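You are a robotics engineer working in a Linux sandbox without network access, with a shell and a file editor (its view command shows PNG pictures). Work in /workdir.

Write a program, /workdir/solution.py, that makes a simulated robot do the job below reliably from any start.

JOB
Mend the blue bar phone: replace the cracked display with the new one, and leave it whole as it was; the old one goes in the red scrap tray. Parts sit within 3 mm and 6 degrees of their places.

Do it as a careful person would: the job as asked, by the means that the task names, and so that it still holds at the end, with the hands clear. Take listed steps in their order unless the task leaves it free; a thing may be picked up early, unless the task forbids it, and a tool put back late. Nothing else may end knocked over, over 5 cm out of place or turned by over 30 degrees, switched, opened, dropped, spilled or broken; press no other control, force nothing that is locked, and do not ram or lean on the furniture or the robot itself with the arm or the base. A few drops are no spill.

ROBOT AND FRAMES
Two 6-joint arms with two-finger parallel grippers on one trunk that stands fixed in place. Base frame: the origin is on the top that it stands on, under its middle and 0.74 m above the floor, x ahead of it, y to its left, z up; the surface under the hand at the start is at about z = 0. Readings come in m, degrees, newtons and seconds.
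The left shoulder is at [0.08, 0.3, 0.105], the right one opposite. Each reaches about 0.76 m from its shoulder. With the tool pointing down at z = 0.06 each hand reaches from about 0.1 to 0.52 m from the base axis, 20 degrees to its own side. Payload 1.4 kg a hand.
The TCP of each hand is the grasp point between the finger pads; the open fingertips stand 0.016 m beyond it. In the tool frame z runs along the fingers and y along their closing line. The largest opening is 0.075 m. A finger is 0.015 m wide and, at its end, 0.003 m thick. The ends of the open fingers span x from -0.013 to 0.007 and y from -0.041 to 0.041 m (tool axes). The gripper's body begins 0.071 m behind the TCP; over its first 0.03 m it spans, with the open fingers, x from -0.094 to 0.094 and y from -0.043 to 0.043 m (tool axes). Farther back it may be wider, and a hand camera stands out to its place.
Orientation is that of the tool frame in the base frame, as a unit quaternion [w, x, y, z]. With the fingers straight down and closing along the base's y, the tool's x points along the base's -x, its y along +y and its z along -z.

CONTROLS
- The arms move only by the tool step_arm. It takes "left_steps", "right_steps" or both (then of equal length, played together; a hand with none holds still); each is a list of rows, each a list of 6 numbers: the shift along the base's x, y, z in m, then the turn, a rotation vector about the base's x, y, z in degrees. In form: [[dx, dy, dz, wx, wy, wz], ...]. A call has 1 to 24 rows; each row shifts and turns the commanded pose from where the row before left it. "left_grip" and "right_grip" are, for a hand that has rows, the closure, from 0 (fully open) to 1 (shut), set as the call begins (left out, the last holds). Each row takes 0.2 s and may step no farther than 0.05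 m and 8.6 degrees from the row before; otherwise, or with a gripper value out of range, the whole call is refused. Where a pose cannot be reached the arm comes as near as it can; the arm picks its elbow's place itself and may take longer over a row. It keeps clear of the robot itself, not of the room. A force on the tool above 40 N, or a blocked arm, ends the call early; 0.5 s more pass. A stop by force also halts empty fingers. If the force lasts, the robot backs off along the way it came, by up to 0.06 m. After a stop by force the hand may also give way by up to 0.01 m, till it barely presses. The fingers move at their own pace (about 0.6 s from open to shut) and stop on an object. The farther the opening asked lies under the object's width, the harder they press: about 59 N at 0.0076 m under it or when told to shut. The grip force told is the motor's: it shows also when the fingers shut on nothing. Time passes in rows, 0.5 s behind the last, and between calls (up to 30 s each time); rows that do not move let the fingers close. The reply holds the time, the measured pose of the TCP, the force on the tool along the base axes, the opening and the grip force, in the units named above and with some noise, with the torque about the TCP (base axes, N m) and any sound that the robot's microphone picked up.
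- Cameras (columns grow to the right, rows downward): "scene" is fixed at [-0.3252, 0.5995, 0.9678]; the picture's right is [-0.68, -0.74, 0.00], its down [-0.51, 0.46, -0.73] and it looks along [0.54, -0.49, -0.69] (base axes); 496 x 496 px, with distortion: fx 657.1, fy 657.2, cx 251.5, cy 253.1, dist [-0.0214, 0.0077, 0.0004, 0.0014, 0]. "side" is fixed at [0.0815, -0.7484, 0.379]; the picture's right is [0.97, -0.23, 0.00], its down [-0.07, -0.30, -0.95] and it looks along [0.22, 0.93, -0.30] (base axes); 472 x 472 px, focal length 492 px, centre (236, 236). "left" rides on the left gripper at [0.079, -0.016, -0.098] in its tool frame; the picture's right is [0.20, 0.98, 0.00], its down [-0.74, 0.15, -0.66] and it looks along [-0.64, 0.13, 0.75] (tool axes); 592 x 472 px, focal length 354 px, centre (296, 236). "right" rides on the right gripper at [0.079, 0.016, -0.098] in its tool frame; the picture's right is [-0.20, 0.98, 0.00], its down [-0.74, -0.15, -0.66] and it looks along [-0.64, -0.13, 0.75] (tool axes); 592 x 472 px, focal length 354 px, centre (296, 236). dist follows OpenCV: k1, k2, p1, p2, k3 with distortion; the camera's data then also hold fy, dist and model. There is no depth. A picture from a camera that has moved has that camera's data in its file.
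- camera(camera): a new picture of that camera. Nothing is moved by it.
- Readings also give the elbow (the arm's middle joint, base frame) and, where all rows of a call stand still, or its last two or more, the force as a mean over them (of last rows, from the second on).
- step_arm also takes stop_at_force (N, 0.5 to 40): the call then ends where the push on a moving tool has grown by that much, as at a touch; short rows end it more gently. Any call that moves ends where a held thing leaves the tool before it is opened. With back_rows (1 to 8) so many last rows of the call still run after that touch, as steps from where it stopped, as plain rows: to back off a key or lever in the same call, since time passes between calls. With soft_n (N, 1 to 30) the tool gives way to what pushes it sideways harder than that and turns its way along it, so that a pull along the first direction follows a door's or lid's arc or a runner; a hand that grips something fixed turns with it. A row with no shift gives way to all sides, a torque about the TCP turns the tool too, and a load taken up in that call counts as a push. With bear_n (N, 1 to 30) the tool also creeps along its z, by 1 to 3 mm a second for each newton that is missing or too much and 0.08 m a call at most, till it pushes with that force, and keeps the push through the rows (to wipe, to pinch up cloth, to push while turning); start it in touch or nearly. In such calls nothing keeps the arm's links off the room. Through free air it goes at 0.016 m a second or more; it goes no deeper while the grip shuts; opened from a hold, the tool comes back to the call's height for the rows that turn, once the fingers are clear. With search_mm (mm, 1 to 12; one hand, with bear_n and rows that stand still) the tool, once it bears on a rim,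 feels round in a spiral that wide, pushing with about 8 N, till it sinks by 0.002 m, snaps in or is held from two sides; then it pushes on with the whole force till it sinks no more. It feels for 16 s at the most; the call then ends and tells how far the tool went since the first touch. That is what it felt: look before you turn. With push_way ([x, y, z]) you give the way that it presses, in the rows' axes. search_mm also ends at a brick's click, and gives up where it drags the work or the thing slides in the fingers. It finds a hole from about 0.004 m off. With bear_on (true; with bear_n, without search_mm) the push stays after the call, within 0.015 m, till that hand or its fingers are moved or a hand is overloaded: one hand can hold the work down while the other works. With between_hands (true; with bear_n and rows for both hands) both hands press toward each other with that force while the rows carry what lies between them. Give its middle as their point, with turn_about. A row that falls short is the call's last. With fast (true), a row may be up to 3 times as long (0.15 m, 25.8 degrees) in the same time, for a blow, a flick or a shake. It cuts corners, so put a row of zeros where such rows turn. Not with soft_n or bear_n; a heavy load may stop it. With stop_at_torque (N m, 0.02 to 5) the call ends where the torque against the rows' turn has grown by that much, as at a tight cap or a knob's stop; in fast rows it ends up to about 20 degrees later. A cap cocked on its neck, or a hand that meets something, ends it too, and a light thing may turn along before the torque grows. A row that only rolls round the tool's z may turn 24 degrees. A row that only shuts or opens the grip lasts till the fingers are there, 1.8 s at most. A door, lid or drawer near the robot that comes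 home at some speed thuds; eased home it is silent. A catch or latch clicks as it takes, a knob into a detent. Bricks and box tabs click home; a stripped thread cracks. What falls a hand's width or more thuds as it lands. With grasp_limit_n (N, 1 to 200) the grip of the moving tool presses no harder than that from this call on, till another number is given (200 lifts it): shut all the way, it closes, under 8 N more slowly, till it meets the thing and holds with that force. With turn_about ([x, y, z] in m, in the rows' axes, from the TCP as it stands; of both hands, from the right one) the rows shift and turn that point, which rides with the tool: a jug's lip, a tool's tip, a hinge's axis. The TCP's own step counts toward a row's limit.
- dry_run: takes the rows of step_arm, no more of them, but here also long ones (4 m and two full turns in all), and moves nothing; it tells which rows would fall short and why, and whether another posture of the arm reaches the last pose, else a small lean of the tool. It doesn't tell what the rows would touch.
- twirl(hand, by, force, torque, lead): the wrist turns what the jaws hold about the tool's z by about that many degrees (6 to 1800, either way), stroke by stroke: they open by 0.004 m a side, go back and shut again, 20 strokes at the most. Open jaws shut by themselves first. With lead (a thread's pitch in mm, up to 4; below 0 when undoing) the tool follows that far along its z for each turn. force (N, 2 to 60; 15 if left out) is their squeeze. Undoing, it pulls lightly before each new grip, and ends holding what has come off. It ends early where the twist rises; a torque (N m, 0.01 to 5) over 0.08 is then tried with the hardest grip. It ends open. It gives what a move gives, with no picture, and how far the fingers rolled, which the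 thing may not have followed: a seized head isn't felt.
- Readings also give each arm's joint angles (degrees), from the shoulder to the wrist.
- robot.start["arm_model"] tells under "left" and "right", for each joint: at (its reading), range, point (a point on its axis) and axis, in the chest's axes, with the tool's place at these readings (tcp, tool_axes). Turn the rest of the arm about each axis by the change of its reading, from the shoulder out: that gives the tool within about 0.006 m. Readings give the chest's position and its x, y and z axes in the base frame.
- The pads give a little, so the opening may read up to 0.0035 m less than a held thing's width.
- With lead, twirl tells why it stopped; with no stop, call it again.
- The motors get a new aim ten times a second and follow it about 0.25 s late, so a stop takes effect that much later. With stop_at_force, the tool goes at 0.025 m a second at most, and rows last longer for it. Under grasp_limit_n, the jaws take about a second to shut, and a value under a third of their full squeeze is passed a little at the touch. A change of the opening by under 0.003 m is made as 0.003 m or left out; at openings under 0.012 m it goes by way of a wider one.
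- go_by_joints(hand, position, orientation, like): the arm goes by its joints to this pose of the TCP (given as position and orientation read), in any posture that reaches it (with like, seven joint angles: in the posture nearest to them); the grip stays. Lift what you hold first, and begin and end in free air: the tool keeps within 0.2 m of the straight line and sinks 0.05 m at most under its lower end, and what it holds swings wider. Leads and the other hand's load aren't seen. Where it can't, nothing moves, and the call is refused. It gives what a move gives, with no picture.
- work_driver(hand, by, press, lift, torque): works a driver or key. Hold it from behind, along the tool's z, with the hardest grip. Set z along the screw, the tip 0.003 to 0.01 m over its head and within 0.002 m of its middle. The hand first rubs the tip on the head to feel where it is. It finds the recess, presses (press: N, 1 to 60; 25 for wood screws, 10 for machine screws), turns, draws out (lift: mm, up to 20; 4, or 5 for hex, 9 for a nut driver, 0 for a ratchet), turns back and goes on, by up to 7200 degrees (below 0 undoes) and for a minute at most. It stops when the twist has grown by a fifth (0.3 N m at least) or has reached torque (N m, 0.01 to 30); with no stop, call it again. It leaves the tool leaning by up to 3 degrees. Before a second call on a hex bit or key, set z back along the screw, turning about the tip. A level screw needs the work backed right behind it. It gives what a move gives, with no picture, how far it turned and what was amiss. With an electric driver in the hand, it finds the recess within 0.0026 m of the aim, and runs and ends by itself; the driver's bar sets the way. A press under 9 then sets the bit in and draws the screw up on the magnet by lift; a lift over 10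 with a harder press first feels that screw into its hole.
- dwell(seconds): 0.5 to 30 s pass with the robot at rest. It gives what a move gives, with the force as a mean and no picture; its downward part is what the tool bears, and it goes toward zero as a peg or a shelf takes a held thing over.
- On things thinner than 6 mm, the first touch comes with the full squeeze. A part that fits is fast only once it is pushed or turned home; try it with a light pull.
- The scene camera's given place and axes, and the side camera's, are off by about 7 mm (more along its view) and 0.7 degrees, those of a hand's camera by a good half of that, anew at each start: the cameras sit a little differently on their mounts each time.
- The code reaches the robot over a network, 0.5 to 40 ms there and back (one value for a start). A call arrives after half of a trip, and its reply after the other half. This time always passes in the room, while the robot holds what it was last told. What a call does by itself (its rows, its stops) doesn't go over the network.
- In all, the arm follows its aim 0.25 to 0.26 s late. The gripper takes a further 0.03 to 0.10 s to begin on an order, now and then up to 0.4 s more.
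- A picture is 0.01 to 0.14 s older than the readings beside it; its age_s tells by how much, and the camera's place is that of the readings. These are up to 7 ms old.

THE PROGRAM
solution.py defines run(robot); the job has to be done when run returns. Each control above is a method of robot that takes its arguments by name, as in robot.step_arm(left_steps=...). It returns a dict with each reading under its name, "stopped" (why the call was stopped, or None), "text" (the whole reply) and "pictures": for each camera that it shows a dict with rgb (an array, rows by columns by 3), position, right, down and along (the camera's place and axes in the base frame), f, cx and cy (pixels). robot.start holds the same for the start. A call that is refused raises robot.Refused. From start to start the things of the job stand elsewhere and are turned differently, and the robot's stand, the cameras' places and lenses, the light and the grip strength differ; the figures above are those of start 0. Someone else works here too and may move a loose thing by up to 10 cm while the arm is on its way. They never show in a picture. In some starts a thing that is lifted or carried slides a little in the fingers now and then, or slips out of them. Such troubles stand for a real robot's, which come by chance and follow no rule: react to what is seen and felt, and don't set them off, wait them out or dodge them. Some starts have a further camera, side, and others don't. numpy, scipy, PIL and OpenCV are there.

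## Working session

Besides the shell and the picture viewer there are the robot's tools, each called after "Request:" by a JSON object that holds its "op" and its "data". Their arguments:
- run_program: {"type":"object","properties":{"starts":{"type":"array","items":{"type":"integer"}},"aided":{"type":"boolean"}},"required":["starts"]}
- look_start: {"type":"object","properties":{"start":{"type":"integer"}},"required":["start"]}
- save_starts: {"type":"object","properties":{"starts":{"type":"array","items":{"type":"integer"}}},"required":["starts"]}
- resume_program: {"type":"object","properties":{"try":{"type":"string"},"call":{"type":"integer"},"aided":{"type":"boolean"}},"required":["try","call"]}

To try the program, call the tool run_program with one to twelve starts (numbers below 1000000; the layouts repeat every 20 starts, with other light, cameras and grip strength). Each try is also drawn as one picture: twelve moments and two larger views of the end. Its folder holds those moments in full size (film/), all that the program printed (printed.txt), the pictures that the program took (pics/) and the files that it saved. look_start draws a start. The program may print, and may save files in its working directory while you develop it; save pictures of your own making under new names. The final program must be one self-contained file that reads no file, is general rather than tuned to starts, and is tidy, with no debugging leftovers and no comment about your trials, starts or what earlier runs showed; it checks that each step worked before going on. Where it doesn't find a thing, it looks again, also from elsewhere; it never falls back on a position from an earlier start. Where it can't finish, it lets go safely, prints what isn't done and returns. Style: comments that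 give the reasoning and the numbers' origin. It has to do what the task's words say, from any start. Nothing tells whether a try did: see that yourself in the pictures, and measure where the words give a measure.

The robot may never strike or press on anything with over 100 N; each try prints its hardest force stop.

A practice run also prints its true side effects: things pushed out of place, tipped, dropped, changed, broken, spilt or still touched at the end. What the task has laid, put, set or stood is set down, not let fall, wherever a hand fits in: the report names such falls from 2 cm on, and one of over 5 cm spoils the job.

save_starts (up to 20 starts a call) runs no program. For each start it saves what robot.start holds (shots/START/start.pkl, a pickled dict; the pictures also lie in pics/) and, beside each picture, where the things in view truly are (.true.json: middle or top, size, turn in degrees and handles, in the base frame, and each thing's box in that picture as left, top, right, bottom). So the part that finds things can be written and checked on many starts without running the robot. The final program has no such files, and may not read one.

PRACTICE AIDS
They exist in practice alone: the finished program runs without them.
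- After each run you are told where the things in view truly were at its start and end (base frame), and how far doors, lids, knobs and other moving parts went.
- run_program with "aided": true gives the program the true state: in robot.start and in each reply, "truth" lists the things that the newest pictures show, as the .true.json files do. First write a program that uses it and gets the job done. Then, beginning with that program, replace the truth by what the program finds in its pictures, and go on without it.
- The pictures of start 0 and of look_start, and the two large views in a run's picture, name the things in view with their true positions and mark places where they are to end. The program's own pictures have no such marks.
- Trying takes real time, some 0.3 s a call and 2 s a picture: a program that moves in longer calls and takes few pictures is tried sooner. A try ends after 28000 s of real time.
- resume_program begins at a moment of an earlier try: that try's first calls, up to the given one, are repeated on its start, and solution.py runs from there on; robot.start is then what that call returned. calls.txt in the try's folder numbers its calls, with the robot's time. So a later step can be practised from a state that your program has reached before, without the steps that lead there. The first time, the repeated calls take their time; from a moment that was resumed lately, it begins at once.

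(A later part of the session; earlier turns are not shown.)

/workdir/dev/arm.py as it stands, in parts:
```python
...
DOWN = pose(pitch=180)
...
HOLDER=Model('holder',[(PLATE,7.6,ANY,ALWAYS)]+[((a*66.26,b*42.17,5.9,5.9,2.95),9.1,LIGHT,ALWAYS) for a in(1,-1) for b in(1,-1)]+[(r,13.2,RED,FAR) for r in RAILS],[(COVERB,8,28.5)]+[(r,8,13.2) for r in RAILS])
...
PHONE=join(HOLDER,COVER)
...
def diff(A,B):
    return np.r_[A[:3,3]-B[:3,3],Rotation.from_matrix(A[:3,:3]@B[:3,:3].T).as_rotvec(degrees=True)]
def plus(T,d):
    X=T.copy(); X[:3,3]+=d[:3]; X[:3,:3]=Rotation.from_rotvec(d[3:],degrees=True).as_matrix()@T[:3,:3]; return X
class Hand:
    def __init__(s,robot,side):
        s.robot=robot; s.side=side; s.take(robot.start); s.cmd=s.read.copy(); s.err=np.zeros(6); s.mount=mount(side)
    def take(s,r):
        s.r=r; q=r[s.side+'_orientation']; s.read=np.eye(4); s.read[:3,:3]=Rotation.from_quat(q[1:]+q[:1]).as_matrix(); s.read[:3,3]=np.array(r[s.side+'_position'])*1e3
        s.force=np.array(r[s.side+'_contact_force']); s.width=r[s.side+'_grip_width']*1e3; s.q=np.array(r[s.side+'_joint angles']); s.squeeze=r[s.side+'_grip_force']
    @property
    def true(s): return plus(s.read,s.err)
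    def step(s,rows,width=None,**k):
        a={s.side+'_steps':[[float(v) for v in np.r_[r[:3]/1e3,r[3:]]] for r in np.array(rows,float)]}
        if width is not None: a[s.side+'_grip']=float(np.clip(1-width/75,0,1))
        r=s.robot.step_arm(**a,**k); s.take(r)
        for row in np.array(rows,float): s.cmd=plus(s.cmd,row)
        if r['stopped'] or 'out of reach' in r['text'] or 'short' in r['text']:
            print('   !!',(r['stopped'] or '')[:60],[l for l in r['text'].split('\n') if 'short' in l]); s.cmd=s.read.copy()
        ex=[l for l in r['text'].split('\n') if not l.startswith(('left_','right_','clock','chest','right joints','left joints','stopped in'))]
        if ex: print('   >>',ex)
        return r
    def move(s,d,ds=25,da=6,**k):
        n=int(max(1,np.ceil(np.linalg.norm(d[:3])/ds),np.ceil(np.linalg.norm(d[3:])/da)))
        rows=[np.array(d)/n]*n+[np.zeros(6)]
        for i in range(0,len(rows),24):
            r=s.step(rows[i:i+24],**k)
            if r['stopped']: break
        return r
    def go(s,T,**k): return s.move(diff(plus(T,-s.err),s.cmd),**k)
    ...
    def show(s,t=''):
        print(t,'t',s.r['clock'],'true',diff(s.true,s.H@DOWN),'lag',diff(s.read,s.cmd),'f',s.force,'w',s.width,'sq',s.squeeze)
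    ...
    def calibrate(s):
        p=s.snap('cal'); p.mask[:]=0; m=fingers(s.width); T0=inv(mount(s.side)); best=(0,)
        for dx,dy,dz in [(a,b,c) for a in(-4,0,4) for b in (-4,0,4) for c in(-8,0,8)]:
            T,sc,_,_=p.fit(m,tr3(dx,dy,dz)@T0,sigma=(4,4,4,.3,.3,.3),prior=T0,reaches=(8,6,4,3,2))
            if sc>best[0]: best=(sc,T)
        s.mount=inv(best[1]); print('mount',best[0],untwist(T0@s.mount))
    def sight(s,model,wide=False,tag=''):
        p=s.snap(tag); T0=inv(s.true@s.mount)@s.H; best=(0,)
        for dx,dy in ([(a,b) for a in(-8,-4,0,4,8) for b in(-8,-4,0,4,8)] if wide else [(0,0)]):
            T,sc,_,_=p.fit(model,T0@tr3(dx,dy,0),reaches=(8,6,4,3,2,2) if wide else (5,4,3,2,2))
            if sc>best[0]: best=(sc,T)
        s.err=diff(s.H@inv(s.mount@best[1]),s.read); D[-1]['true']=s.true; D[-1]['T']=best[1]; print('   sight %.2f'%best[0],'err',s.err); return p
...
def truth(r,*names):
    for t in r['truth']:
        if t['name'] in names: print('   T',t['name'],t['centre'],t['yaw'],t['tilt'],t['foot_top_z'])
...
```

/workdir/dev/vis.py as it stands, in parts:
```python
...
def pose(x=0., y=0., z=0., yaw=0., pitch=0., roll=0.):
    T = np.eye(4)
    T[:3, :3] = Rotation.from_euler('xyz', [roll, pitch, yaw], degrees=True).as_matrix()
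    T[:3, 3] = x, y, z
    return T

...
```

Request:
{"op": "run_program", "data": {"starts": [0], "aided": true}}

```text
start 0: the program ran to its end; ended at 221 s after 63 calls; force stops 0; side effects: bar cover is still touched; picture: runs/012_start0/film.png
truly, at the start (base frame, m): new display middle [0.388, 0.01, 0.003], turned 46.0 degrees; call key strip middle [0.35, -0.13, 0.026], turned -90.0 degrees; number keypad middle [0.32, -0.13, 0.026], turned -90.0 degrees; rear housing middle [0.356, -0.13, 0.014], turned -90.0 degrees; steel inner frame middle [0.356, -0.13, 0.02], turned -90.0 degrees; blue front cover middle [0.356, -0.13, 0.023], turned -90.0 degrees; cracked display middle [0.38, -0.13, 0.019], turned -90.0 degrees; scrap tray top [0.218, 0.088, 0.004], turned -115.0 degrees; gold phone body middle [0.296, -0.53, 0.004], turned -90.0 degrees; red scrap tray middle [0.218, 0.088, 0.01], turned -115.0 degrees; red pressure plate middle [0.451, -0.57, 0.017], turned 0.0 degrees; screen press leaflet middle [0.619, -0.545, 0.133], turned -90.0 degrees; bar phone leaflet middle [0.617, 0.025, 0.133], turned -89.0 degrees; new white screen middle [0.296, -0.62, 0.015], turned -90.0 degrees; screen rest middle [0.296, -0.62, 0.007], turned -90.0 degrees
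truly, at the end (base frame, m): new display middle [0.388, 0.01, 0.003], turned 46.0 degrees; earpiece middle [0.408, -0.13, 0.025], turned -90.0 degrees; call key strip middle [0.35, -0.13, 0.026], turned -90.0 degrees; number keypad middle [0.321, -0.13, 0.026], turned -90.0 degrees; rear housing middle [0.356, -0.13, 0.014], turned -90.0 degrees; steel inner frame middle [0.356, -0.13, 0.02], turned -90.0 degrees; blue front cover middle [0.358, -0.131, 0.044], turned -88.0 degrees; cracked display middle [0.38, -0.13, 0.019], turned -90.0 degrees; scrap tray top [0.218, 0.088, 0.004], turned -115.0 degrees; red scrap tray middle [0.218, 0.088, 0.01], turned -115.0 degrees; bar phone leaflet middle [0.617, 0.025, 0.133], turned -89.0 degrees; gold phone body middle [0.296, -0.53, 0.004], turned -90.0 degrees
ue front cover [0.356, -0.13, 0.024] -90.0 1 [0.017, 0.031]
   up [] 55.599999999999994 [ 7.4  3.4 16.2  0.2  0.2 -0. ] [-0.6  0.6 -0.9]
off (0, 1.5, 0) above [ 0.8  1.8 14.8  0.1 -0.5 -0.1]
   0 [] [ 0.3  1.5  6.7  0.1 -0.7 -0.1] [ 1.  -0.2  0.7]
   s ['the right tool went since the first touch: [0.0, -0.0005, -0.0007]'] [ 1.2 -0.2  4.2  1.   0.   0.7] [-1.6  1.9  9.2] 17.4
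   T blue front cover [0.356, -0.129, 0.029] -89.0 0 [0.022, 0.035]
   up [] 55.599999999999994 [ 5.2 -1.6 19.8  0.7 -0.1  0.2] [-2.5 -0.6 -2. ]
off (0, -2, 0) above [ 1.2 -3.8 12.8 -0.7 -0.2 -0.1]
   0 [] [ 2.6 -3.2  6.5 -0.3 -0.8 -0.2] [0.6 1.2 2.5]
   s ['the right tool went since the first touch: [0.0007, 0.0001, -0.0002]'] [ 3.6 -2.5  5.4 -0.2  0.   0.6] [-1.5 -2.1  8.2] 17.10000000000001
   T blue front cover [0.359, -0.133, 0.03] -90.0 1 [0.022, 0.037]
   up [] 55.599999999999994 [ 8.7  1.1 23.2  0.  -0.5  0.1] [-1.1 -1.1 -0.7]
off (1.5, 0, 0) above [ 2.1 -0.8 13.  -0.5 -0.1 -0. ]
   0 [] [ 2.9 -0.2  5.6 -0.2 -0.6  0. ] [0.3 0.1 1.8]
   s ['the right tool went since the first touch: [0.0009, 0.0002, -0.0052]'] [ 3.7  1.2 -0.3  0.  -1.3  0.4] [ 2.2 -0.8 10.5] 17.10000000000001
   T blue front cover [0.36, -0.13, 0.025] -90.0 3 [0.015, 0.035]
   up [] 55.599999999999994 [ 5.5  2.7 14.9 -0.2 -0.9  0.4] [ 1.8  1.3 -1.5]
off (-1.5, 1, 0) above [-2.7  1.9 13.2 -0.   0.2  0.2]
   0 [] [-1.5  3.   8.7  0.2 -0.2  0.2] [2.7 1.2 3.7]
   s ['the right tool went since the first touch: [-0.0006, -0.0001, -0.005]'] [-2.   3.   2.6 -1.  -0.6  0.6] [-3.1 -0.8  9.5] 17.099999999999994
   T blue front cover [0.354, -0.128, 0.029] -90.0 2 [0.021, 0.036]
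   up [] 55.599999999999994 [ 2.   4.4 16.5 -1.4 -0.2  0.9] [-0.1  0.5 -0.6]
off (0, 0, 1) above [-0.4  0.2 12.9 -0.1  0.1  1.3]
   0 [] [ 0.   1.1  6.1  0.1 -0.2  1.3] [ 0.6 -0.4  0.4]
   s ['the right tool went since the first touch: [0.0, -0.0002, -0.0006]'] [0.9 0.5 1.8 0.8 0.  1.4] [0.2 0.3 8.5] 17.30000000000001
   T blue front cover [0.356, -0.128, 0.029] -89.0 0 [0.022, 0.035]
   up [] 55.599999999999994 [ 3.5  1.5 19.1  0.8  0.   2. ] [2.9 1.5 0. ]
off (0, 0, 2) above [ 0.6 -0.8 12.7  0.1  0.   2. ]
   0 [] [ 1.9 -0.4  6.8  0.3 -0.4  2. ] [-0.2  0.4  0.9]
   s ['the right tool went since the first touch: [0.0001, -0.0002, -0.0011]'] [ 2.4 -0.8  1.8  0.8 -0.9  2.2] [-0.8  0.1  9.2] 17.30000000000001
   T blue front cover [0.357, -0.13, 0.029] -88.0 1 [0.022, 0.036]
   up [] 55.599999999999994 [ 3.3 -2.2 17.5  0.4 -0.2  2.1] [-1.2 -1.7 -0.4]
```

```bash
cd /workdir; cat runs/012_start0/printed.txt | head -24
```

```text
mount 0.7439024390243902 [-0.7 -1.9  9.3  0.1 -0.1 -0.5]
   sight 0.99 err [-1.5 -0.8  1.3  1.6  0.8 -1.7]
   sight 0.77 err [-1.2  0.2  1.5  1.5  1.9 -1.8]
   sight 0.92 err [-2.8 -1.1  1.   1.6  0.7 -1.5]
   sight 0.93 err [-2.8 -0.6  0.8  1.5  0.6 -1.5]
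down t 13.7 true [ 0.1  1.2 34.  -0.1  0.1  0.2] lag [ 0.1  0.7 -0.8  0.   0.3  0.2] f [0.3 0.8 0. ] w 74.89999999999999 sq 0.0
shut t 15.7 true [-0.7  0.6 33.6 -0.3 -0.   0.2] lag [-0.7  0.1 -1.2 -0.2  0.2  0.2] f [-1.  -0.1 -0.5] w 55.599999999999994 sq 27.8
== blue front cover search lag [-0.7  0.1 -1.2 -0.2  0.2  0.2] f [-1.  -0.1 -0.5] w 55.599999999999994
lift ['pop'] [-0.3 -0.6 15.3 -0.1  0.1 -0.1] [-0.4 -0.3 -0.5]
off (0, 0, 0) above [-0.3  0.  13.5 -0.2  0.2 -0. ]
   0 [] [ 0.   0.4  5.4 -0.1 -0.  -0. ] [-0.1 -0.3  1.3]
   s ['the right tool went since the first touch: [0.0003, -0.0001, -0.0001]'] [ 0.7  1.   0.1  0.2  0.7 -0. ] [-1.7 -1.4  8. ] 17.5
   T blue front cover [0.356, -0.13, 0.024] -90.0 1 [0.017, 0.031]
   up [] 55.599999999999994 [ 7.4  3.4 16.2  0.2  0.2 -0. ] [-0.6  0.6 -0.9]
off (0, 1.5, 0) above [ 0.8  1.8 14.8  0.1 -0.5 -0.1]
   0 [] [ 0.3  1.5  6.7  0.1 -0.7 -0.1] [ 1.  -0.2  0.7]
   s ['the right tool went since the first touch: [0.0, -0.0005, -0.0007]'] [ 1.2 -0.2  4.2  1.   0.   0.7] [-1.6  1.9  9.2] 17.4
   T blue front cover [0.356, -0.129, 0.029] -89.0 0 [0.022, 0.035]
   up [] 55.599999999999994 [ 5.2 -1.6 19.8  0.7 -0.1  0.2] [-2.5 -0.6 -2. ]
off (0, -2, 0) above [ 1.2 -3.8 12.8 -0.7 -0.2 -0.1]
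   0 [] [ 2.6 -3.2  6.5 -0.3 -0.8 -0.2] [0.6 1.2 2.5]
   s ['the right tool went since the first touch: [0.0007, 0.0001, -0.0002]'] [ 3.6 -2.5  5.4 -0.2  0.   0.6] [-1.5 -2.1  8.2] 17.10000000000001
   T blue front cover [0.359, -0.133, 0.03] -90.0 1 [0.022, 0.037]
   up [] 55.599999999999994 [ 8.7  1.1 23.2  0.  -0.5  0.1] [-1.1 -1.1 -0.7]
```

```bash
cd /workdir/dev; cat > e5.py <<'E'
Z=[np.zeros(6)]
v=lambda x,y,z,a=0:np.array([x,y,z,0,0,a*1.])
def heard(r): return [l[7:] for l in r['text'].split('\n') if l.startswith('heard')]
def raw(h,rows,**k):
    a={h.side+'_steps':[[float(v) for v in np.r_[r[:3]/1e3,r[3:]]] for r in np.array(rows,float)]}
    r=h.robot.step_arm(**a,**k); h.take(r)
    for row in np.array(rows,float): h.cmd=plus(h.cmd,row)
    if r['stopped']: print('STOP',r['stopped'][:80]); h.cmd=h.read.copy()
    return r
def dither(h):
    a=np.array([0,3.2,-2.5,1.9,-1.4,1,-.6,.3,0]); raw(h,[v(1,1,1)*d for d in np.diff(a)]+Z)
def wiggle(h,ax,ay,dz):
    k=np.arange(25); env=np.minimum(1,np.minimum(k/3,(24-k)/4))
    P=np.c_[ax*env*np.sin(k*2*np.pi/8),ay*env*np.sin(k*2*np.pi/5),-dz*k/24]
    return raw(h,[v(*d) for d in np.diff(P,axis=0)])
def trials(h,name,offs,up,ax,ay,force):
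    R0=h.read.copy(); print('==',name,'lag',diff(h.read,h.cmd),'f',h.force,'w',h.width)
    r=raw(h,[v(0,0,(up+8)/6)]*6+Z); print('lift',heard(r),diff(h.read,R0),h.force)
    for i,o in enumerate(offs):
        T=plus(R0,v(o[0],o[1],up,o[2])); raw(h,[diff(T,h.cmd)]+Z); dither(h)
        s='%s above %s'%(o,diff(h.read,R0)[[0,1,2,5]])
        for k in range(3):
            wiggle(h,ax*(1+k*.7),ay*(1+k*.7),5 if k==0 else 3); s+=' | %s %.0f'%(diff(h.read,R0)[:3],h.force[2])
        print(s)
        if i in(0,len(offs)-1) and force:
            for k in range(12):
                r=raw(h,[v(0,0,-1.5)]*4+Z); print('     press',heard(r),diff(h.read,R0),h.force)
                if heard(r) or h.force[2]>force: break
            t=h.robot.camera(camera=h.side); truth(t,name)
        r=raw(h,[diff(plus(T,v(0,0,8)),h.cmd)/8]*8+Z)
        if heard(r): print('   up',heard(r),h.width)
    return R0
def run(robot):
    h=Hand(robot,'right'); h.H=H=pose(356,-130,0)
    at=lambda x,y,z:H@pose(x,y,z)@DOWN
    h.go(at(-100,-70,60)); h.calibrate()
    h.go(at(-20,0,80)); h.sight(PHONE,True)
    h.go(at(0,0,55)); h.sight(PHONE)
    h.go(at(0,0,35),ds=8); dither(h); h.sight(PHONE); h.go(at(0,0,35)); dither(h); h.sight(PHONE); h.show('down')
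    h.step(Z*3,width=0,grasp_limit_n=40); dither(h); h.show('shut')
    O=[(0,0,0),(0,1,0),(0,-1,0),(0,2,0),(0,-2,0),(1,0,0),(-1,0,0),(2,0,0),(-2,0,0),(0,0,.5),(0,0,-1),(0,0,0)]
    trials(h,'blue front cover',O,9,1,2,30)
    h.go(at(0,0,60)); h.go(at(-60,-100,60)); h.go(at(-60,-100,24))
    h.move(np.array([0,0,-15,0,0,0]),ds=1.5,stop_at_force=4)
    h.step(Z*3,width=70); h.move(np.array([0,0,40,0,0,0])); h.step(Z*2,width=75)
    HOLDER.solids[0]=(COVERB,8,23)
    h.go(at(-10,0,55)); h.sight(HOLDER,True)
    h.go(at(-10,0,35),ds=8); dither(h); h.sight(HOLDER); h.go(at(-10,0,35)); dither(h); h.show('down')
    h.step(Z*3,width=0,grasp_limit_n=40); dither(h); h.show('shut')
    trials(h,'steel inner frame',O,8,2,2,30)
    h.go(at(-10,0,60)); h.go(at(-70,90,60),ds=15); h.go(at(-70,90,24),ds=10)
    h.move(np.array([0,0,-15,0,0,0]),ds=1.5,stop_at_force=4)
    h.step(Z*3,width=70); h.move(np.array([0,0,40,0,0,0])); h.step(Z*2,width=56)
    HOLDER.solids[0]=(COVERB,8,16)
    h.go(at(24,0,55)); h.sight(HOLDER,True)
    h.go(at(24,0,35),ds=8); dither(h); h.sight(HOLDER); h.go(at(24,0,35)); dither(h); h.show('down')
    h.step(Z*3,width=0,grasp_limit_n=20); dither(h); h.show('shut')
    trials(h,'cracked display',O,5,2,2,10)
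E
cat vis.py arm.py e5.py > ../solution.py
```

```text
(no output)
```

Request:
{"op": "run_program", "data": {"starts": [0], "aided": true}}

```text
start 0: the program ran to its end; ended at 958 s after 336 calls; force stops 0; side effects: none; picture: runs/013_start0/film.png
truly, at the start (base frame, m): new display middle [0.388, 0.01, 0.003], turned 46.0 degrees; call key strip middle [0.35, -0.13, 0.026], turned -90.0 degrees; number keypad middle [0.32, -0.13, 0.026], turned -90.0 degrees; rear housing middle [0.356, -0.13, 0.014], turned -90.0 degrees; steel inner frame middle [0.356, -0.13, 0.02], turned -90.0 degrees; blue front cover middle [0.356, -0.13, 0.023], turned -90.0 degrees; cracked display middle [0.38, -0.13, 0.019], turned -90.0 degrees; scrap tray top [0.218, 0.088, 0.004], turned -115.0 degrees; gold phone body middle [0.296, -0.53, 0.004], turned -90.0 degrees; red scrap tray middle [0.218, 0.088, 0.01], turned -115.0 degrees; red pressure plate middle [0.451, -0.57, 0.017], turned 0.0 degrees; screen press leaflet middle [0.619, -0.545, 0.133], turned -90.0 degrees; bar phone leaflet middle [0.617, 0.025, 0.133], turned -89.0 degrees; new white screen middle [0.296, -0.62, 0.015], turned -90.0 degrees; screen rest middle [0.296, -0.62, 0.007], turned -90.0 degrees
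truly, at the end (base frame, m): new display middle [0.388, 0.01, 0.003], turned 46.0 degrees; earpiece middle [0.408, -0.13, 0.025], turned -90.0 degrees; call key strip middle [0.35, -0.13, 0.026], turned -90.0 degrees; number keypad middle [0.32, -0.13, 0.026], turned -90.0 degrees; rear housing middle [0.356, -0.13, 0.014], turned -90.0 degrees; steel inner frame middle [0.356, -0.13, 0.02], turned -90.0 degrees; blue front cover middle [0.294, -0.222, 0.006], turned -91.0 degrees; cracked display middle [0.38, -0.13, 0.019], turned -90.0 degrees; scrap tray top [0.218, 0.088, 0.004], turned -115.0 degrees; bar phone leaflet middle [0.617, 0.025, 0.133], turned -89.0 degrees; red scrap tray middle [0.218, 0.088, 0.01], turned -115.0 degrees
    press [] [ 0.3 17.7 -2.9 -0.1  0.1 -0. ] [ 0.6 -0.6 -0.2]
     press [] [ 0.6 18.  -6.8  0.  -0.1  0. ] [ 0.2  0.2 -0.2]
     press [] [ -0.1  17.6 -13.7   0.    0.    0. ] [0.2 0.4 0.6]
     press [] [  0.7  18.2 -18.2   0.1  -0.3   0. ] [-0.1  0.3  0. ]
     press [] [  0.9  18.1 -23.2   0.2  -0.3   0. ] [-0.3  0.4  0. ]
     press [] [ -0.8  18.2 -30.1   0.1  -0.1   0.1] [-2.6 -1.9 -0.1]
     press [] [  0.4  18.1 -34.9   0.2  -0.3   0. ] [ 0.  -0.4  0.1]
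   T cracked display [0.38, -0.13, 0.019] -90.0 0 [0.016, 0.022]
(0, 1, 0) above [ 0.1 17.9 45.   0.1] | [-0.7 17.8 38.6] 0 | [ 0.  19.2 38.5] -2 | [-1.6 18.4 33.4] -1
(0, -1, 0) above [ 0.2 17.2 45.7 -0. ] | [-1.2 16.6 40.1] -1 | [-0.3 17.2 38.1] -0 | [ 0.3 18.6 35. ] 0
(0, 2, 0) above [ 1.4 21.  48.   0.1] | [ 0.3 20.3 44. ] 1 | [-0.4 19.9 38.9] -0 | [-0.9 21.4 37.1] -0
(0, -2, 0) above [ 0.4 18.4 48.5 -0. ] | [ 0.7 16.7 45.2] -0 | [ 0.4 16.5 40.6] -2 | [-0.9 18.2 38.4] -0
(1, 0, 0) above [ 2.6 20.2 51.1  0. ] | [ 1.6 19.9 46.5] 0 | [ 1.5 19.8 42.4] 1 | [ 1.2 20.7 41.3] -2
(-1, 0, 0) above [-1.2 20.5 49.7  0.1] | [-0.8 20.  44.8] 0 | [-1.6 19.8 39.7] -1 | [-2.  20.9 36.8] -1
(2, 0, 0) above [ 1.  21.8 49.5  0. ] | [ 1.8 21.1 44.7] 1 | [ 0.9 20.7 41.1] -1 | [ 0.8 21.5 38.2] -0
(-2, 0, 0) above [-1.7 21.3 52.5  0.1] | [-2.5 20.9 46.6] -0 | [-2.  21.8 43.4] 0 | [-2.7 21.6 40.2] -1
(0, 0, 0.5) above [ 0.8 23.2 55.2  0.5] | [ 0.1 21.6 47.8] 0 | [-0.5 22.3 44. ] -1 | [-0.4 23.2 42.2] -1
(0, 0, -1) above [-1.5 22.7 49.6 -0.8] | [-1.4 21.6 45.5] -0 | [-1.5 21.3 41.9] -1 | [-1.4 22.7 39.2] -2
(0, 0, 0) above [-0.3 23.7 52.4 -0.1] | [-1.3 23.1 47.6] 0 | [-1.3 22.3 43.5] -3 | [-1.5 23.7 41.2] -0
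     press [] [-0.9 23.6 35.4  0.1 -0.2 -0.2] [0.7 0.3 0.2]
     press [] [-0.8 23.6 29.6  0.1 -0.1 -0.1] [1.2 0.8 0.7]
     press [] [-1.4 23.9 24.2  0.1 -0.1 -0.1] [1.4 0.7 0.6]
     press [] [-0.4 24.2 19.   0.2 -0.3 -0.1] [1.6 0.7 0.5]
     press [] [-0.9 24.5 12.3  0.1 -0.2 -0.1] [ 1.1  0.6 -0.1]
     press [] [-0.8 24.5  6.9  0.2 -0.3  0. ] [0.5 0.8 0.4]
     press [] [-1.  23.9  0.8  0.2 -0.3 -0.1] [ 0.3 -0.4  0.2]
     press [] [-0.4 24.2 -4.5  0.2 -0.5 -0.1] [0.8 1.  0.6]
     press [] [ -1.   24.2 -10.2   0.2  -0.5   0. ] [ 0.  -0.2  0.1]
     press [] [ -0.8  24.  -15.6   0.3  -0.5   0. ] [-0.2 -0.8  0.9]
     press [] [ -1.   24.5 -20.5   0.5  -0.6   0. ] [ 0.8  0.1 -0.1]
     press [] [ -0.8  24.1 -25.6   0.5  -0.8   0. ] [-0.2  0.9  0. ]
   T cracked display [0.38, -0.13, 0.019] -90.0 0 [0.016, 0.022]
```

```bash
cd /workdir; cat runs/013_start0/printed.txt | head -70
```

```text
mount 0.7439024390243902 [-0.7 -1.9  9.3  0.1 -0.1 -0.5]
   sight 0.99 err [-1.6 -0.8  1.5  1.6  0.9 -1.7]
   sight 0.96 err [-2.8 -0.7  1.2  1.5  0.8 -1.6]
   sight 0.92 err [-2.7 -0.9  1.1  1.6  0.6 -1.6]
   sight 0.91 err [-2.7 -0.6  0.8  1.6  0.7 -1.6]
down t 13.5 true [-0.5  1.1 34.4 -0.   0.2  0.3] lag [-0.5  0.8 -0.3  0.   0.2  0.2] f [ 0.3 -0.1 -0.5] w 74.89999999999999 sq 0.0
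shut t 17.8 true [-0.2  0.4 34.3 -0.4  0.1  0.2] lag [-0.2  0.1 -0.4 -0.3  0.1  0.1] f [0.1 0.6 0.7] w 55.599999999999994 sq 34.9
== blue front cover lag [-0.2  0.1 -0.4 -0.3  0.1  0.1] f [0.1 0.6 0.7] w 55.599999999999994
lift ['pop'] [ 0.  -0.1 12.8 -0.   0.3 -0. ] [-0.3  0.  -0.7]
(0, 0, 0) above [-0.2  0.1  8.1 -0. ] | [-0.4  0.   4.5] -0 | [-0.4  0.   1.5] -1 | [0.  0.8 1.2] 2
     press [] [0.1 0.9 0.9 0.  0.  0. ] [1.  0.  5.7]
     press [] [ 0.   1.3  0.2  0.1 -0.1  0. ] [ 0.4  1.1 10. ]
     press [] [-0.1  1.1 -0.1  0.2 -0.3  0. ] [ 2.2  1.7 11.7]
     press [] [-0.5  1.1 -0.3  0.5 -0.8  0. ] [ 1.5  0.  13.7]
     press ['snap'] [-0.2  0.7 -1.3  0.5 -0.9  0. ] [ 2.3  1.4 15.6]
   T blue front cover [0.356, -0.13, 0.023] -90.0 0 [0.016, 0.029]
(0, 1, 0) above [-1.4  0.7  0.7  0.1] | [-0.6  0.7  0.5] -2 | [-0.4  0.7  0.2] -1 | [-0.2  0.7  0.1] 1
(0, -1, 0) above [-1.1  0.1  0.8  0.2] | [-0.7  0.3  0.5] -4 | [-0.4  0.3  0.3] -2 | [-0.4  0.8  0. ] -1
(0, 2, 0) above [-1.1  1.   0.9  0.4] | [-0.9  1.   0.6] -4 | [-1.   0.8  0.4] -4 | [-0.5  1.4  0.2] -0
   up ['pop'] 55.599999999999994
(0, -2, 0) above [-1.6  0.3 13.2  0.1] | [-1.2 -0.7 10.1] -1 | [-0.1  0.8  7.4] -1 | [ 0.  -0.4  3.1] -1
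(1, 0, 0) above [ 0.5  2.7 15.2 -0. ] | [ 0.6  3.3 12.8] 0 | [0.9 3.3 9.2] 1 | [1.3 5.2 8.2] 1
(-1, 0, 0) above [-2.3  3.5 16.1 -0. ] | [-2.5  3.8 13.4] -0 | [-1.5  4.2 10.8] -0 | [-2.2  4.7  7.8] 1
(2, 0, 0) above [ 1.5  5.4 20.   0. ] | [ 1.   5.1 15.7] 0 | [ 1.2  5.3 12.9] 1 | [0.4 5.2 9.5] -1
(-2, 0, 0) above [-3.4  4.3 20.1  0.1] | [-2.8  5.  16.8] 0 | [-2.2  5.8 14.4] -1 | [-3.7  5.  10.5] -1
(0, 0, 0.5) above [-0.7  6.3 23.1  0.3] | [-1.6  6.  19.1] -0 | [-1.9  5.7 14.7] -1 | [-1.6  7.8 12.5] 0
(0, 0, -1) above [-0.8  7.5 24.1 -1. ] | [-0.5  7.  20.9] 1 | [-0.7  6.7 17.2] -1 | [-1.1  7.7 14.9] 0
(0, 0, 0) above [-0.9  7.7 25.1 -0.1] | [-1.4  7.1 22.1] 0 | [-0.8  7.7 18.8] -0 | [-1.5  8.4 15.6] -0
     press [] [-0.6  8.7 13.4  0.1 -0.1 -0.1] [0.8 1.1 3.1]
     press [] [-0.6  8.8 13.   0.1 -0.6  0. ] [2.  0.5 5.3]
     press [] [-0.8  9.  12.   0.2 -0.7  0. ] [2.7 1.8 8.8]
     press [] [-0.9  9.1 11.7  0.4 -0.9  0. ] [ 2.6  1.  12.3]
     press [] [-0.8  8.8 11.5  0.7 -1.4 -0.1] [ 1.7  1.7 14.1]
     press [] [-0.9  9.3 11.4  0.7 -1.5  0. ] [ 2.1  2.5 17.3]
     press [] [-0.9  9.3 11.1  0.8 -1.6  0. ] [ 0.9  1.4 19.5]
     press [] [-0.8  8.8 10.5  1.1 -1.9 -0.1] [ 0.9  1.  22.4]
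     press [] [-0.9  9.1  9.2  1.1 -2.  -0.1] [ 0.6  0.6 23.6]
     press [] [-1.5  8.5  7.1  0.9 -1.9 -0.1] [ 0.7  0.2 26.6]
     press [] [-2.3  8.3  6.3  0.9 -1.9 -0.1] [ 0.4  0.4 29.6]
     press [] [-2.5  8.2  4.2  0.9 -1.9 -0.1] [ 0.9  1.3 30.3]
   T blue front cover [0.355, -0.121, 0.034] -90.0 2 [0.026, 0.043]
   sight 0.99 err [-1.4 -1.1  1.5  1.5  1.2 -2. ]
   sight 0.94 err [-2.1 -1.4  0.9  1.7  1.  -1.6]
down t 325.7 true [-11.4   8.7  54.2   0.2   0.2   0.2] lag [-1.4  8.7 19.2  0.2  0.3  0.2] f [ 0.7  0.3 -0.5] w 74.5 sq 0.0
shut t 331.6 true [-11.6   9.1  54.1  -0.    0.3  -0.1] lag [-1.6  9.1 19.1 -0.   0.2 -0.1] f [-0.6 -0.1  0.3] w 0.0 sq 27.5
== steel inner frame lag [-1.6  9.1 19.1 -0.   0.2 -0.1] f [-0.6 -0.1  0.3] w 0.0
lift [] [ 0.6 -0.1 12.6 -0.2  0.1 -0. ] [-0.2  0.6 -0.5]
(0, 0, 0) above [-0.4  8.8 26.8  0. ] | [-1.2  8.9 22.8] 1 | [-1.6  7.1 18. ] -1 | [-1.4 10.1 16.2] 0
     press [] [-1.4  9.8 11.3 -0.1  0.1 -0. ] [ 0.3  0.2 -0.2]
     press [] [-1.3  9.9  6.4  0.  -0.1  0. ] [-0.2  0.6 -0.4]
     press [] [-0.9 10.2  2.   0.1 -0.3  0. ] [-0.6 -0.3  0.8]
     press [] [-0.8 10.4 -3.4  0.2 -0.3  0. ] [ 0.4 -0.6  0.6]
     press [] [-0.6 10.8 -8.1  0.2 -0.3  0. ] [0.1 0.5 2.2]
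     press [] [-0.4 11.1 -8.8  0.5 -0.7  0. ] [1.3 0.9 4.3]
     press [] [ -0.2  11.9 -10.6   0.6  -0.8   0. ] [ 1.7  0.3 10. ]
     press [] [  0.1  11.5 -10.9   0.8  -0.9  -0.1] [ 1.5  0.4 12.6]
     press [] [ -0.1  11.7 -11.2   1.   -1.2   0. ] [ 1.4  0.3 14.8]
     press [] [ -0.2  11.5 -11.6   1.5  -1.5  -0.1] [-1.6 -1.1 15.9]
     press [] [ -0.5  12.  -11.9   1.6  -1.5   0. ] [ 1.5 -1.  19.6]
     press [] [ -0.5  12.1 -12.3   1.7  -1.6   0. ] [ 1.2 -0.4 23.2]
   T steel inner frame [0.356, -0.13, 0.02] -90.0 0 [0.016, 0.024]
(0, 1, 0) above [-2.2 11.1 28.1 -0.1] | [-2.9 11.5 23.6] -0 | [-2.9 11.9 20.5] -0 | [-3.5 13.1 17.5] 0
(0, -1, 0) above [-2.7 11.5 28.9 -0. ] | [-1.8 10.5 26.1] 0 | [-2.5  9.9 21.4] 0 | [-2.8 11.8 19.7] -1
(0, 2, 0) above [-2.  14.6 31.3 -0.1] | [-2.2 13.7 27.3] -0 | [-1.6 13.2 22.6] 0 | [-3.2 15.6 20.3] -0
(0, -2, 0) above [-2.1 11.5 33.  -0.1] | [-2.1 10.9 29.4] 0 | [-2.3 10.4 25.5] -0 | [-2.8 11.7 22.6] 0
(1, 0, 0) above [-0.4 13.4 35.  -0. ] | [-0.5 13.3 30.4] 0 | [-0.9 13.3 26.7] -1 | [-2.  14.2 23.7] 0
(-1, 0, 0) above [-1.7 13.9 36.9 -0.1] | [-2.6 14.2 32.3] 0 | [-2.7 14.4 28.2] -0 | [-4.  15.1 25. ] -1
(2, 0, 0) above [ 0.6 15.6 38.2 -0.1] | [-0.1 15.1 33.5] 0 | [ 0.1 14.7 29.8] -0 | [-0.5 15.7 27.8] 0
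(-2, 0, 0) above [-3.6 15.5 39.8 -0. ] | [-3.  15.7 36. ] 1 | [-3.6 15.8 31.2] 0 | [-4.  16.3 28.6] -0
(0, 0, 0.5) above [-1.2 16.3 40.7  0.3] | [-1.9 15.4 36.2] -0 | [-1.5 15.9 32.5] 0 | [-1.9 16.7 30.8] -1
```

```bash
cd /workdir/dev; python - <<'E'
s=open('arm.py').read()
s=s.replace("    def step(s,rows,width=None,**k):\n","    def step(s,rows,width=None,**k):\n        rows=quant(rows)\n")
s=s.replace("class Hand:","def quant(rows): return np.diff(np.r_[np.zeros((1,6)),np.cumsum(np.array(rows,float),0).round(1)],axis=0).round(1)\nclass Hand:")
open('arm.py','w').write(s)
s=open('e5.py').read()
s=s.replace("def raw(h,rows,**k):\n","def raw(h,rows,**k):\n    rows=quant(rows)\n").replace("up+8)/6","up+14)/6").replace("plus(T,v(0,0,8))","plus(T,v(0,0,14))")
s=s.replace("; print('     press',heard(r),diff(h.read,R0),h.force)","").replace("            t=h.robot.camera","            print('     press',heard(r),diff(h.read,R0),h.force)\n            t=h.robot.camera")
open('e5.py','w').write(s)
E
cat vis.py arm.py e5.py > ../solution.py
```

```text
(no output)
```

Request:
{"op": "run_program", "data": {"starts": [0], "aided": true}}

```text
start 0: the program ran to its end; ended at 887 s after 293 calls; force stops 0; side effects: none; picture: runs/014_start0/film.png
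truly, at the start (base frame, m): new display middle [0.388, 0.01, 0.003], turned 46.0 degrees; call key strip middle [0.35, -0.13, 0.026], turned -90.0 degrees; number keypad middle [0.32, -0.13, 0.026], turned -90.0 degrees; rear housing middle [0.356, -0.13, 0.014], turned -90.0 degrees; steel inner frame middle [0.356, -0.13, 0.02], turned -90.0 degrees; blue front cover middle [0.356, -0.13, 0.023], turned -90.0 degrees; cracked display middle [0.38, -0.13, 0.019], turned -90.0 degrees; scrap tray top [0.218, 0.088, 0.004], turned -115.0 degrees; gold phone body middle [0.296, -0.53, 0.004], turned -90.0 degrees; red scrap tray middle [0.218, 0.088, 0.01], turned -115.0 degrees; red pressure plate middle [0.451, -0.57, 0.017], turned 0.0 degrees; screen press leaflet middle [0.619, -0.545, 0.133], turned -90.0 degrees; bar phone leaflet middle [0.617, 0.025, 0.133], turned -89.0 degrees; new white screen middle [0.296, -0.62, 0.015], turned -90.0 degrees; screen rest middle [0.296, -0.62, 0.007], turned -90.0 degrees
truly, at the end (base frame, m): new display middle [0.388, 0.01, 0.003], turned 46.0 degrees; earpiece middle [0.346, -0.041, 0.009], turned -91.0 degrees; call key strip middle [0.288, -0.041, 0.01], turned -90.0 degrees; number keypad middle [0.258, -0.041, 0.01], turned -90.0 degrees; rear housing middle [0.356, -0.13, 0.014], turned -90.0 degrees; steel inner frame middle [0.294, -0.041, 0.004], turned -90.0 degrees; blue front cover middle [0.296, -0.229, 0.006], turned -90.0 degrees; cracked display middle [0.38, -0.13, 0.019], turned -90.0 degrees; scrap tray top [0.218, 0.088, 0.004], turned -115.0 degrees; bar phone leaflet middle [0.617, 0.025, 0.133], turned -89.0 degrees; red scrap tray middle [0.218, 0.088, 0.01], turned -115.0 degrees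; gold phone body middle [0.296, -0.53, 0.004], turned -90.0 degrees; red pressure plate middle [0.451, -0.57, 0.017], turned 0.0 degrees
] -1 | [0.  0.4 0.9] 2 | [-0.3  0.8  0.7] 3
(0, 0, -1) above [-0.5 -0.4  6.7 -1.1] | [-0.6 -0.7  2.8] -1 | [0.4 0.3 1.3] 1 | [0.6 0.1 0.6] 3
(0, 0, 0) above [-1.1  0.1  7.3 -0.5] | [-0.4  0.2  4. ] -0 | [0.1 0.3 0.9] 2 | [0.3 0.3 0.6] 2
     press ['snap'] [ 0.3  0.4 -1.4  0.8 -0.3 -0.6] [ 1.9  1.9 12.6]
   T steel inner frame [0.356, -0.13, 0.02] -91.0 0 [0.016, 0.024]
   up ['pop'] 50.4
   !! stopped in row 10 (right hand): the force on the tool change []
   sight 0.93 err [-2.6 -0.3  1.   1.8  0.9 -1.4]
   sight 0.89 err [-2.2 -0.3  0.7  1.7  1.2 -1.3]
down t 612.5 true [25.7 -0.3 33.8 -0.3 -0.1  0.2] lag [ 1.7 -0.3 -1.2 -0.3 -0.1  0.1] f [-0.6 -1.3 -0.1] w 55.300000000000004 sq 0.0
shut t 616.8 true [25.7  0.2 33.3 -0.1 -0.4  0.1] lag [ 1.7  0.2 -1.7 -0.1 -0.4  0.1] f [-0.5  0.4 -1. ] w 43.0 sq 16.5
== cracked display lag [ 1.7  0.2 -1.7 -0.1 -0.4  0.1] f [-0.5  0.4 -1. ] w 43.0
STOP stopped in row 5 (right hand): the held thing left the tool; the commanded pose 
lift [] [-0.2 -2.1 12.9 -0.5  0.5  0.1] [-0.8 -0.9 -0.4]
(0, 0, 0) above [-0.7 -0.2  6.1 -0.3] | [-0.6 -0.1  5.2] 3 | [-0.6 -0.3  4.9] 4 | [-0.9  0.2  4.7] 5
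     press [] [-0.8  0.2  4.   0.5 -0.6 -0.3] [ 0.9 -1.3 11.6]
   T cracked display [0.38, -0.129, 0.019] -90.0 0 [0.016, 0.022]
(0, 1, 0) above [-0.7  1.3  5.4 -0.2] | [-0.2  1.5  5. ] 4 | [-0.2  1.3  4.9] 4 | [-0.3  1.6  4.7] 5
(0, -1, 0) above [-0.8 -0.5  5.5 -0.3] | [0.5 0.3 5.1] 2 | [0.4 0.3 4.8] 5 | [-0.1  0.9  4.4] 4
(0, 2, 0) above [-1.   4.   5.4 -0.3] | [-0.8  4.   5.1] 3 | [-0.7  3.6  4.9] 4 | [-0.8  4.   4.5] 4
(0, -2, 0) above [-1.5  0.7  5.6 -0.3] | [-0.8  0.7  5. ] 3 | [-0.7  0.2  4.7] 3 | [-0.5 -0.2  5.3] 2
(1, 0, 0) above [-0.6  1.7  5.6 -0.3] | [-0.4  1.8  5.1] 3 | [-0.3  1.8  4.8] 3 | [-0.2  1.8  4.7] 5
(-1, 0, 0) above [-2.5  1.5  5.4 -0.3] | [-1.8  1.6  5.1] 4 | [-1.8  1.6  5. ] 3 | [-1.7  1.3  4.7] 5
(2, 0, 0) above [ 0.   1.8  5.3 -0.3] | [1.2 2.3 5.1] 3 | [1.3 2.1 4.8] 4 | [1.1 2.3 4.6] 6
(-2, 0, 0) above [-3.5  1.3  6.  -0.2] | [-2.3  1.8  4.8] 3 | [-2.2  1.4  4.6] 4 | [-2.5  1.7  4.5] 5
(0, 0, 0.5) above [-1.2  1.7  5.3  0.1] | [-1.2  1.8  5. ] 3 | [-0.7  1.1  4.8] 3 | [-1.   1.6  4.7] 5
(0, 0, -1) above [-1.5  1.2  5.2 -1.1] | [-1.3  1.2  4.9] 2 | [-1.5  2.2  4.5] 5 | [-1.1  1.3  4.5] 5
(0, 0, 0) above [-0.4  1.   5.5 -0.3] | [-0.3  1.   5.2] 2 | [-0.3  0.9  5. ] 4 | [-0.5  0.9  4.6] 4
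     press [] [-0.6  1.4  3.7  0.9 -0.9 -0.1] [ 1.2  0.5 10.8]
   T cracked display [0.38, -0.13, 0.019] -90.0 0 [0.016, 0.022]
```

```bash
cd /workdir; cat runs/014_start0/printed.txt | head -52
```

```text
mount 0.7682926829268293 [-0.7 -2.   9.3  0.1 -0.1 -0.5]
   sight 0.99 err [-1.7 -0.9  1.5  1.6  0.8 -1.7]
   sight 0.95 err [-2.9 -0.2  1.1  1.6  0.9 -1.6]
   sight 0.94 err [-3.  -0.5  1.   1.5  0.8 -1.5]
   sight 0.92 err [-2.7 -0.4  0.8  1.5  0.7 -1.5]
down t 13.4 true [-0.4  1.3 34.   0.1  0.3  0.2] lag [-0.7  1.2 -0.8 -0.   0.3  0.2] f [ 0.4 -0.1 -0.5] w 74.89999999999999 sq 0.0
shut t 17.8 true [ 0.2  0.1 34.  -0.1  0.3  0.2] lag [-0.1 -0.  -0.8 -0.2  0.3  0.2] f [-0.7 -0.3 -0.7] w 55.599999999999994 sq 34.7
== blue front cover lag [-0.1 -0.  -0.8 -0.2  0.3  0.2] f [-0.7 -0.3 -0.7] w 55.599999999999994
lift ['pop'] [ 0.4  0.2 19.8 -0.2  0.2 -0. ] [ 0.4  0.  -0.7]
(0, 0, 0) above [-0.3 -0.1  8.6 -0. ] | [-0.1 -0.1  5.3] 0 | [-0.3 -0.2  1.3] -0 | [0.1 0.6 1. ] 2
     press ['snap'] [-0.1  0.6 -1.5  0.6 -0.9 -0.2] [ 2.3  1.5 16. ]
   T blue front cover [0.356, -0.13, 0.023] -90.0 1 [0.016, 0.029]
(0, 1, 0) above [-1.4  0.7  0.5 -0. ] | [-0.5  0.9  0.3] -1 | [-0.1  0.7  0. ] 0 | [0.  0.6 0. ] 1
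(0, -1, 0) above [-0.7 -0.5  0.8 -0.1] | [-0.2 -0.1  0.5] -2 | [ 0.1 -0.4  0.2] 0 | [ 0.2 -0.3  0.1] 2
(0, 2, 0) above [-1.2  0.8  0.6  0.3] | [-0.7  0.7  0.2] -2 | [-0.5  0.7  0.1] 0 | [-0.2  0.6  0. ] 2
   up ['pop'] 55.599999999999994
(0, -2, 0) above [-1.  -2.1  7.6 -0. ] | [-0.5 -2.7  6.2] 1 | [-1.  -2.1  5.8] 3 | [-1.1 -1.7  5.3] 4
(1, 0, 0) above [-0.1  0.8  8.5 -0.1] | [-0.1  1.3  6.4] 1 | [0.1 0.9 6.3] 4 | [-0.4  1.7  6.3] 6
(-1, 0, 0) above [-2.2  0.1  8.  -0. ] | [-1.4  0.7  6.4] 2 | [-1.6  0.9  6.2] 3 | [-1.  0.  6.] 5
(2, 0, 0) above [ 1.7  1.5  9.4 -0. ] | [1.1 1.4 6.3] 1 | [1.3 1.4 6.1] 2 | [1.4 1.2 5.9] 4
(-2, 0, 0) above [-3.2  0.   8.7 -0. ] | [-2.8  1.1  6. ] 4 | [-2.4  0.6  5.7] 2 | [-2.3  0.4  5.2] 4
(0, 0, 0.5) above [-0.4  0.4  8.6  0.5] | [-0.9 -0.2  5. ] 0 | [-0.5  0.1  1.2] 1 | [-0.1  0.6  1. ] 3
(0, 0, -1) above [-0.4  0.3  8.9 -0.9] | [-1.  -0.3  6. ] 1 | [-0.8 -0.5  5.8] 3 | [-1.1  0.1  5.7] 3
(0, 0, 0) above [-0.8  0.1  7.8  0.1] | [-0.4 -0.2  5.8] 2 | [0.  0.6 2. ] 0 | [-0.4  0.5  1.1] 3
     press ['snap'] [-0.1  0.7 -1.9  0.7 -0.9 -0.1] [ 2.1  0.9 15.9]
   T blue front cover [0.356, -0.13, 0.023] -90.0 1 [0.016, 0.029]
   >> ['heard: pop']
   !! stopped in row 8 (right hand): the force on the tool changed []
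   sight 0.98 err [-1.5 -1.2  1.4  1.4  1.3 -1.8]
   sight 0.91 err [-1.6 -1.3  1.1  1.4  1.4 -1.8]
down t 314.1 true [-10.    0.2  34.6   0.3   0.2  -0.5] lag [ 0.   0.2 -0.4  0.3  0.1 -0.6] f [ 0.2  1.  -0.6] w 74.5 sq 0.1
shut t 318.6 true [-10.3  -0.4  34.5   0.3   0.2  -0.4] lag [-0.3 -0.4 -0.5  0.3  0.1 -0.4] f [ 0.2 -0.3  0.3] w 50.4 sq 34.7
== steel inner frame lag [-0.3 -0.4 -0.5  0.3  0.1 -0.4] f [ 0.2 -0.3  0.3] w 50.4
lift ['pop'] [-0.4 -0.2 18.1 -0.2  0.3  0.1] [ 0.1 -0.1 -0.9]
(0, 0, 0) above [-0.7  0.3  7.6 -0.1] | [-0.1  0.3  3. ] -1 | [0.3 0.3 0.8] -0 | [0.5 0.8 0.8] 2
     press ['snap'] [ 0.2  0.4 -1.6  0.7 -0.8 -0.3] [ 1.8  1.5 13.9]
   T steel inner frame [0.356, -0.13, 0.02] -90.0 0 [0.016, 0.024]
   up ['pop'] 50.4
(0, 1, 0) above [-0.6  0.   6.3 -0.1] | [0.3 1.5 4.1] -1 | [0.  1.2 1.2] 2 | [0.  1.2 0.8] 3
(0, -1, 0) above [-0.7 -0.8  6.6 -0.2] | [ 0.5 -0.8  4.1] -0 | [0.5 0.1 0.9] 2 | [0.4 0.6 0.5] 3
(0, 2, 0) above [-0.7  1.4  6.9 -0.2] | [-0.6  1.6  3.2] 0 | [0.  1.1 1. ] 2 | [0.3 1.1 0.8] 2
(0, -2, 0) above [-0.3 -2.1  6.5 -0.2] | [-0.4 -2.9  3.2] -0 | [ 0.3 -0.3  0.8] 0 | [ 0.4 -0.2  0.7] 2
(1, 0, 0) above [ 0.3  0.8  6.4 -0.2] | [1.4 1.1 3.6] 0 | [0.7 0.1 0.8] 1 | [0.5 0.6 0.6] 2
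(-1, 0, 0) above [-1.6  0.   6.8 -0.2] | [-1.5  0.5  3.9] -0 | [-0.2  0.6  0.8] 1 | [0.  0.7 0.5] 3
(2, 0, 0) above [ 1.4  0.1  7.9 -0.2] | [0.8 0.1 3. ] 1 | [0.9 0.  1.1] 2 | [0.4 1.1 0.6] 1
(-2, 0, 0) above [-2.8  0.6  6.8 -0.2] | [-3.2  0.   3.1] 0 | [-0.4  0.7  0.9] 2 | [-0.4  0.5  0.8] 3
(0, 0, 0.5) above [ 0.4 -0.3  7.9 -0. ] | [ 0.3 -0.2  2.3] -1 | [0.  0.4 0.9] 2 | [-0.3  0.8  0.7] 3
(0, 0, -1) above [-0.5 -0.4  6.7 -1.1] | [-0.6 -0.7  2.8] -1 | [0.4 0.3 1.3] 1 | [0.6 0.1 0.6] 3
(0, 0, 0) above [-1.1  0.1  7.3 -0.5] | [-0.4  0.2  4. ] -0 | [0.1 0.3 0.9] 2 | [0.3 0.3 0.6] 2
     press ['snap'] [ 0.3  0.4 -1.4  0.8 -0.3 -0.6] [ 1.9  1.9 12.6]
   T steel inner frame [0.356, -0.13, 0.02] -91.0 0 [0.016, 0.024]
   up ['pop'] 50.4
```

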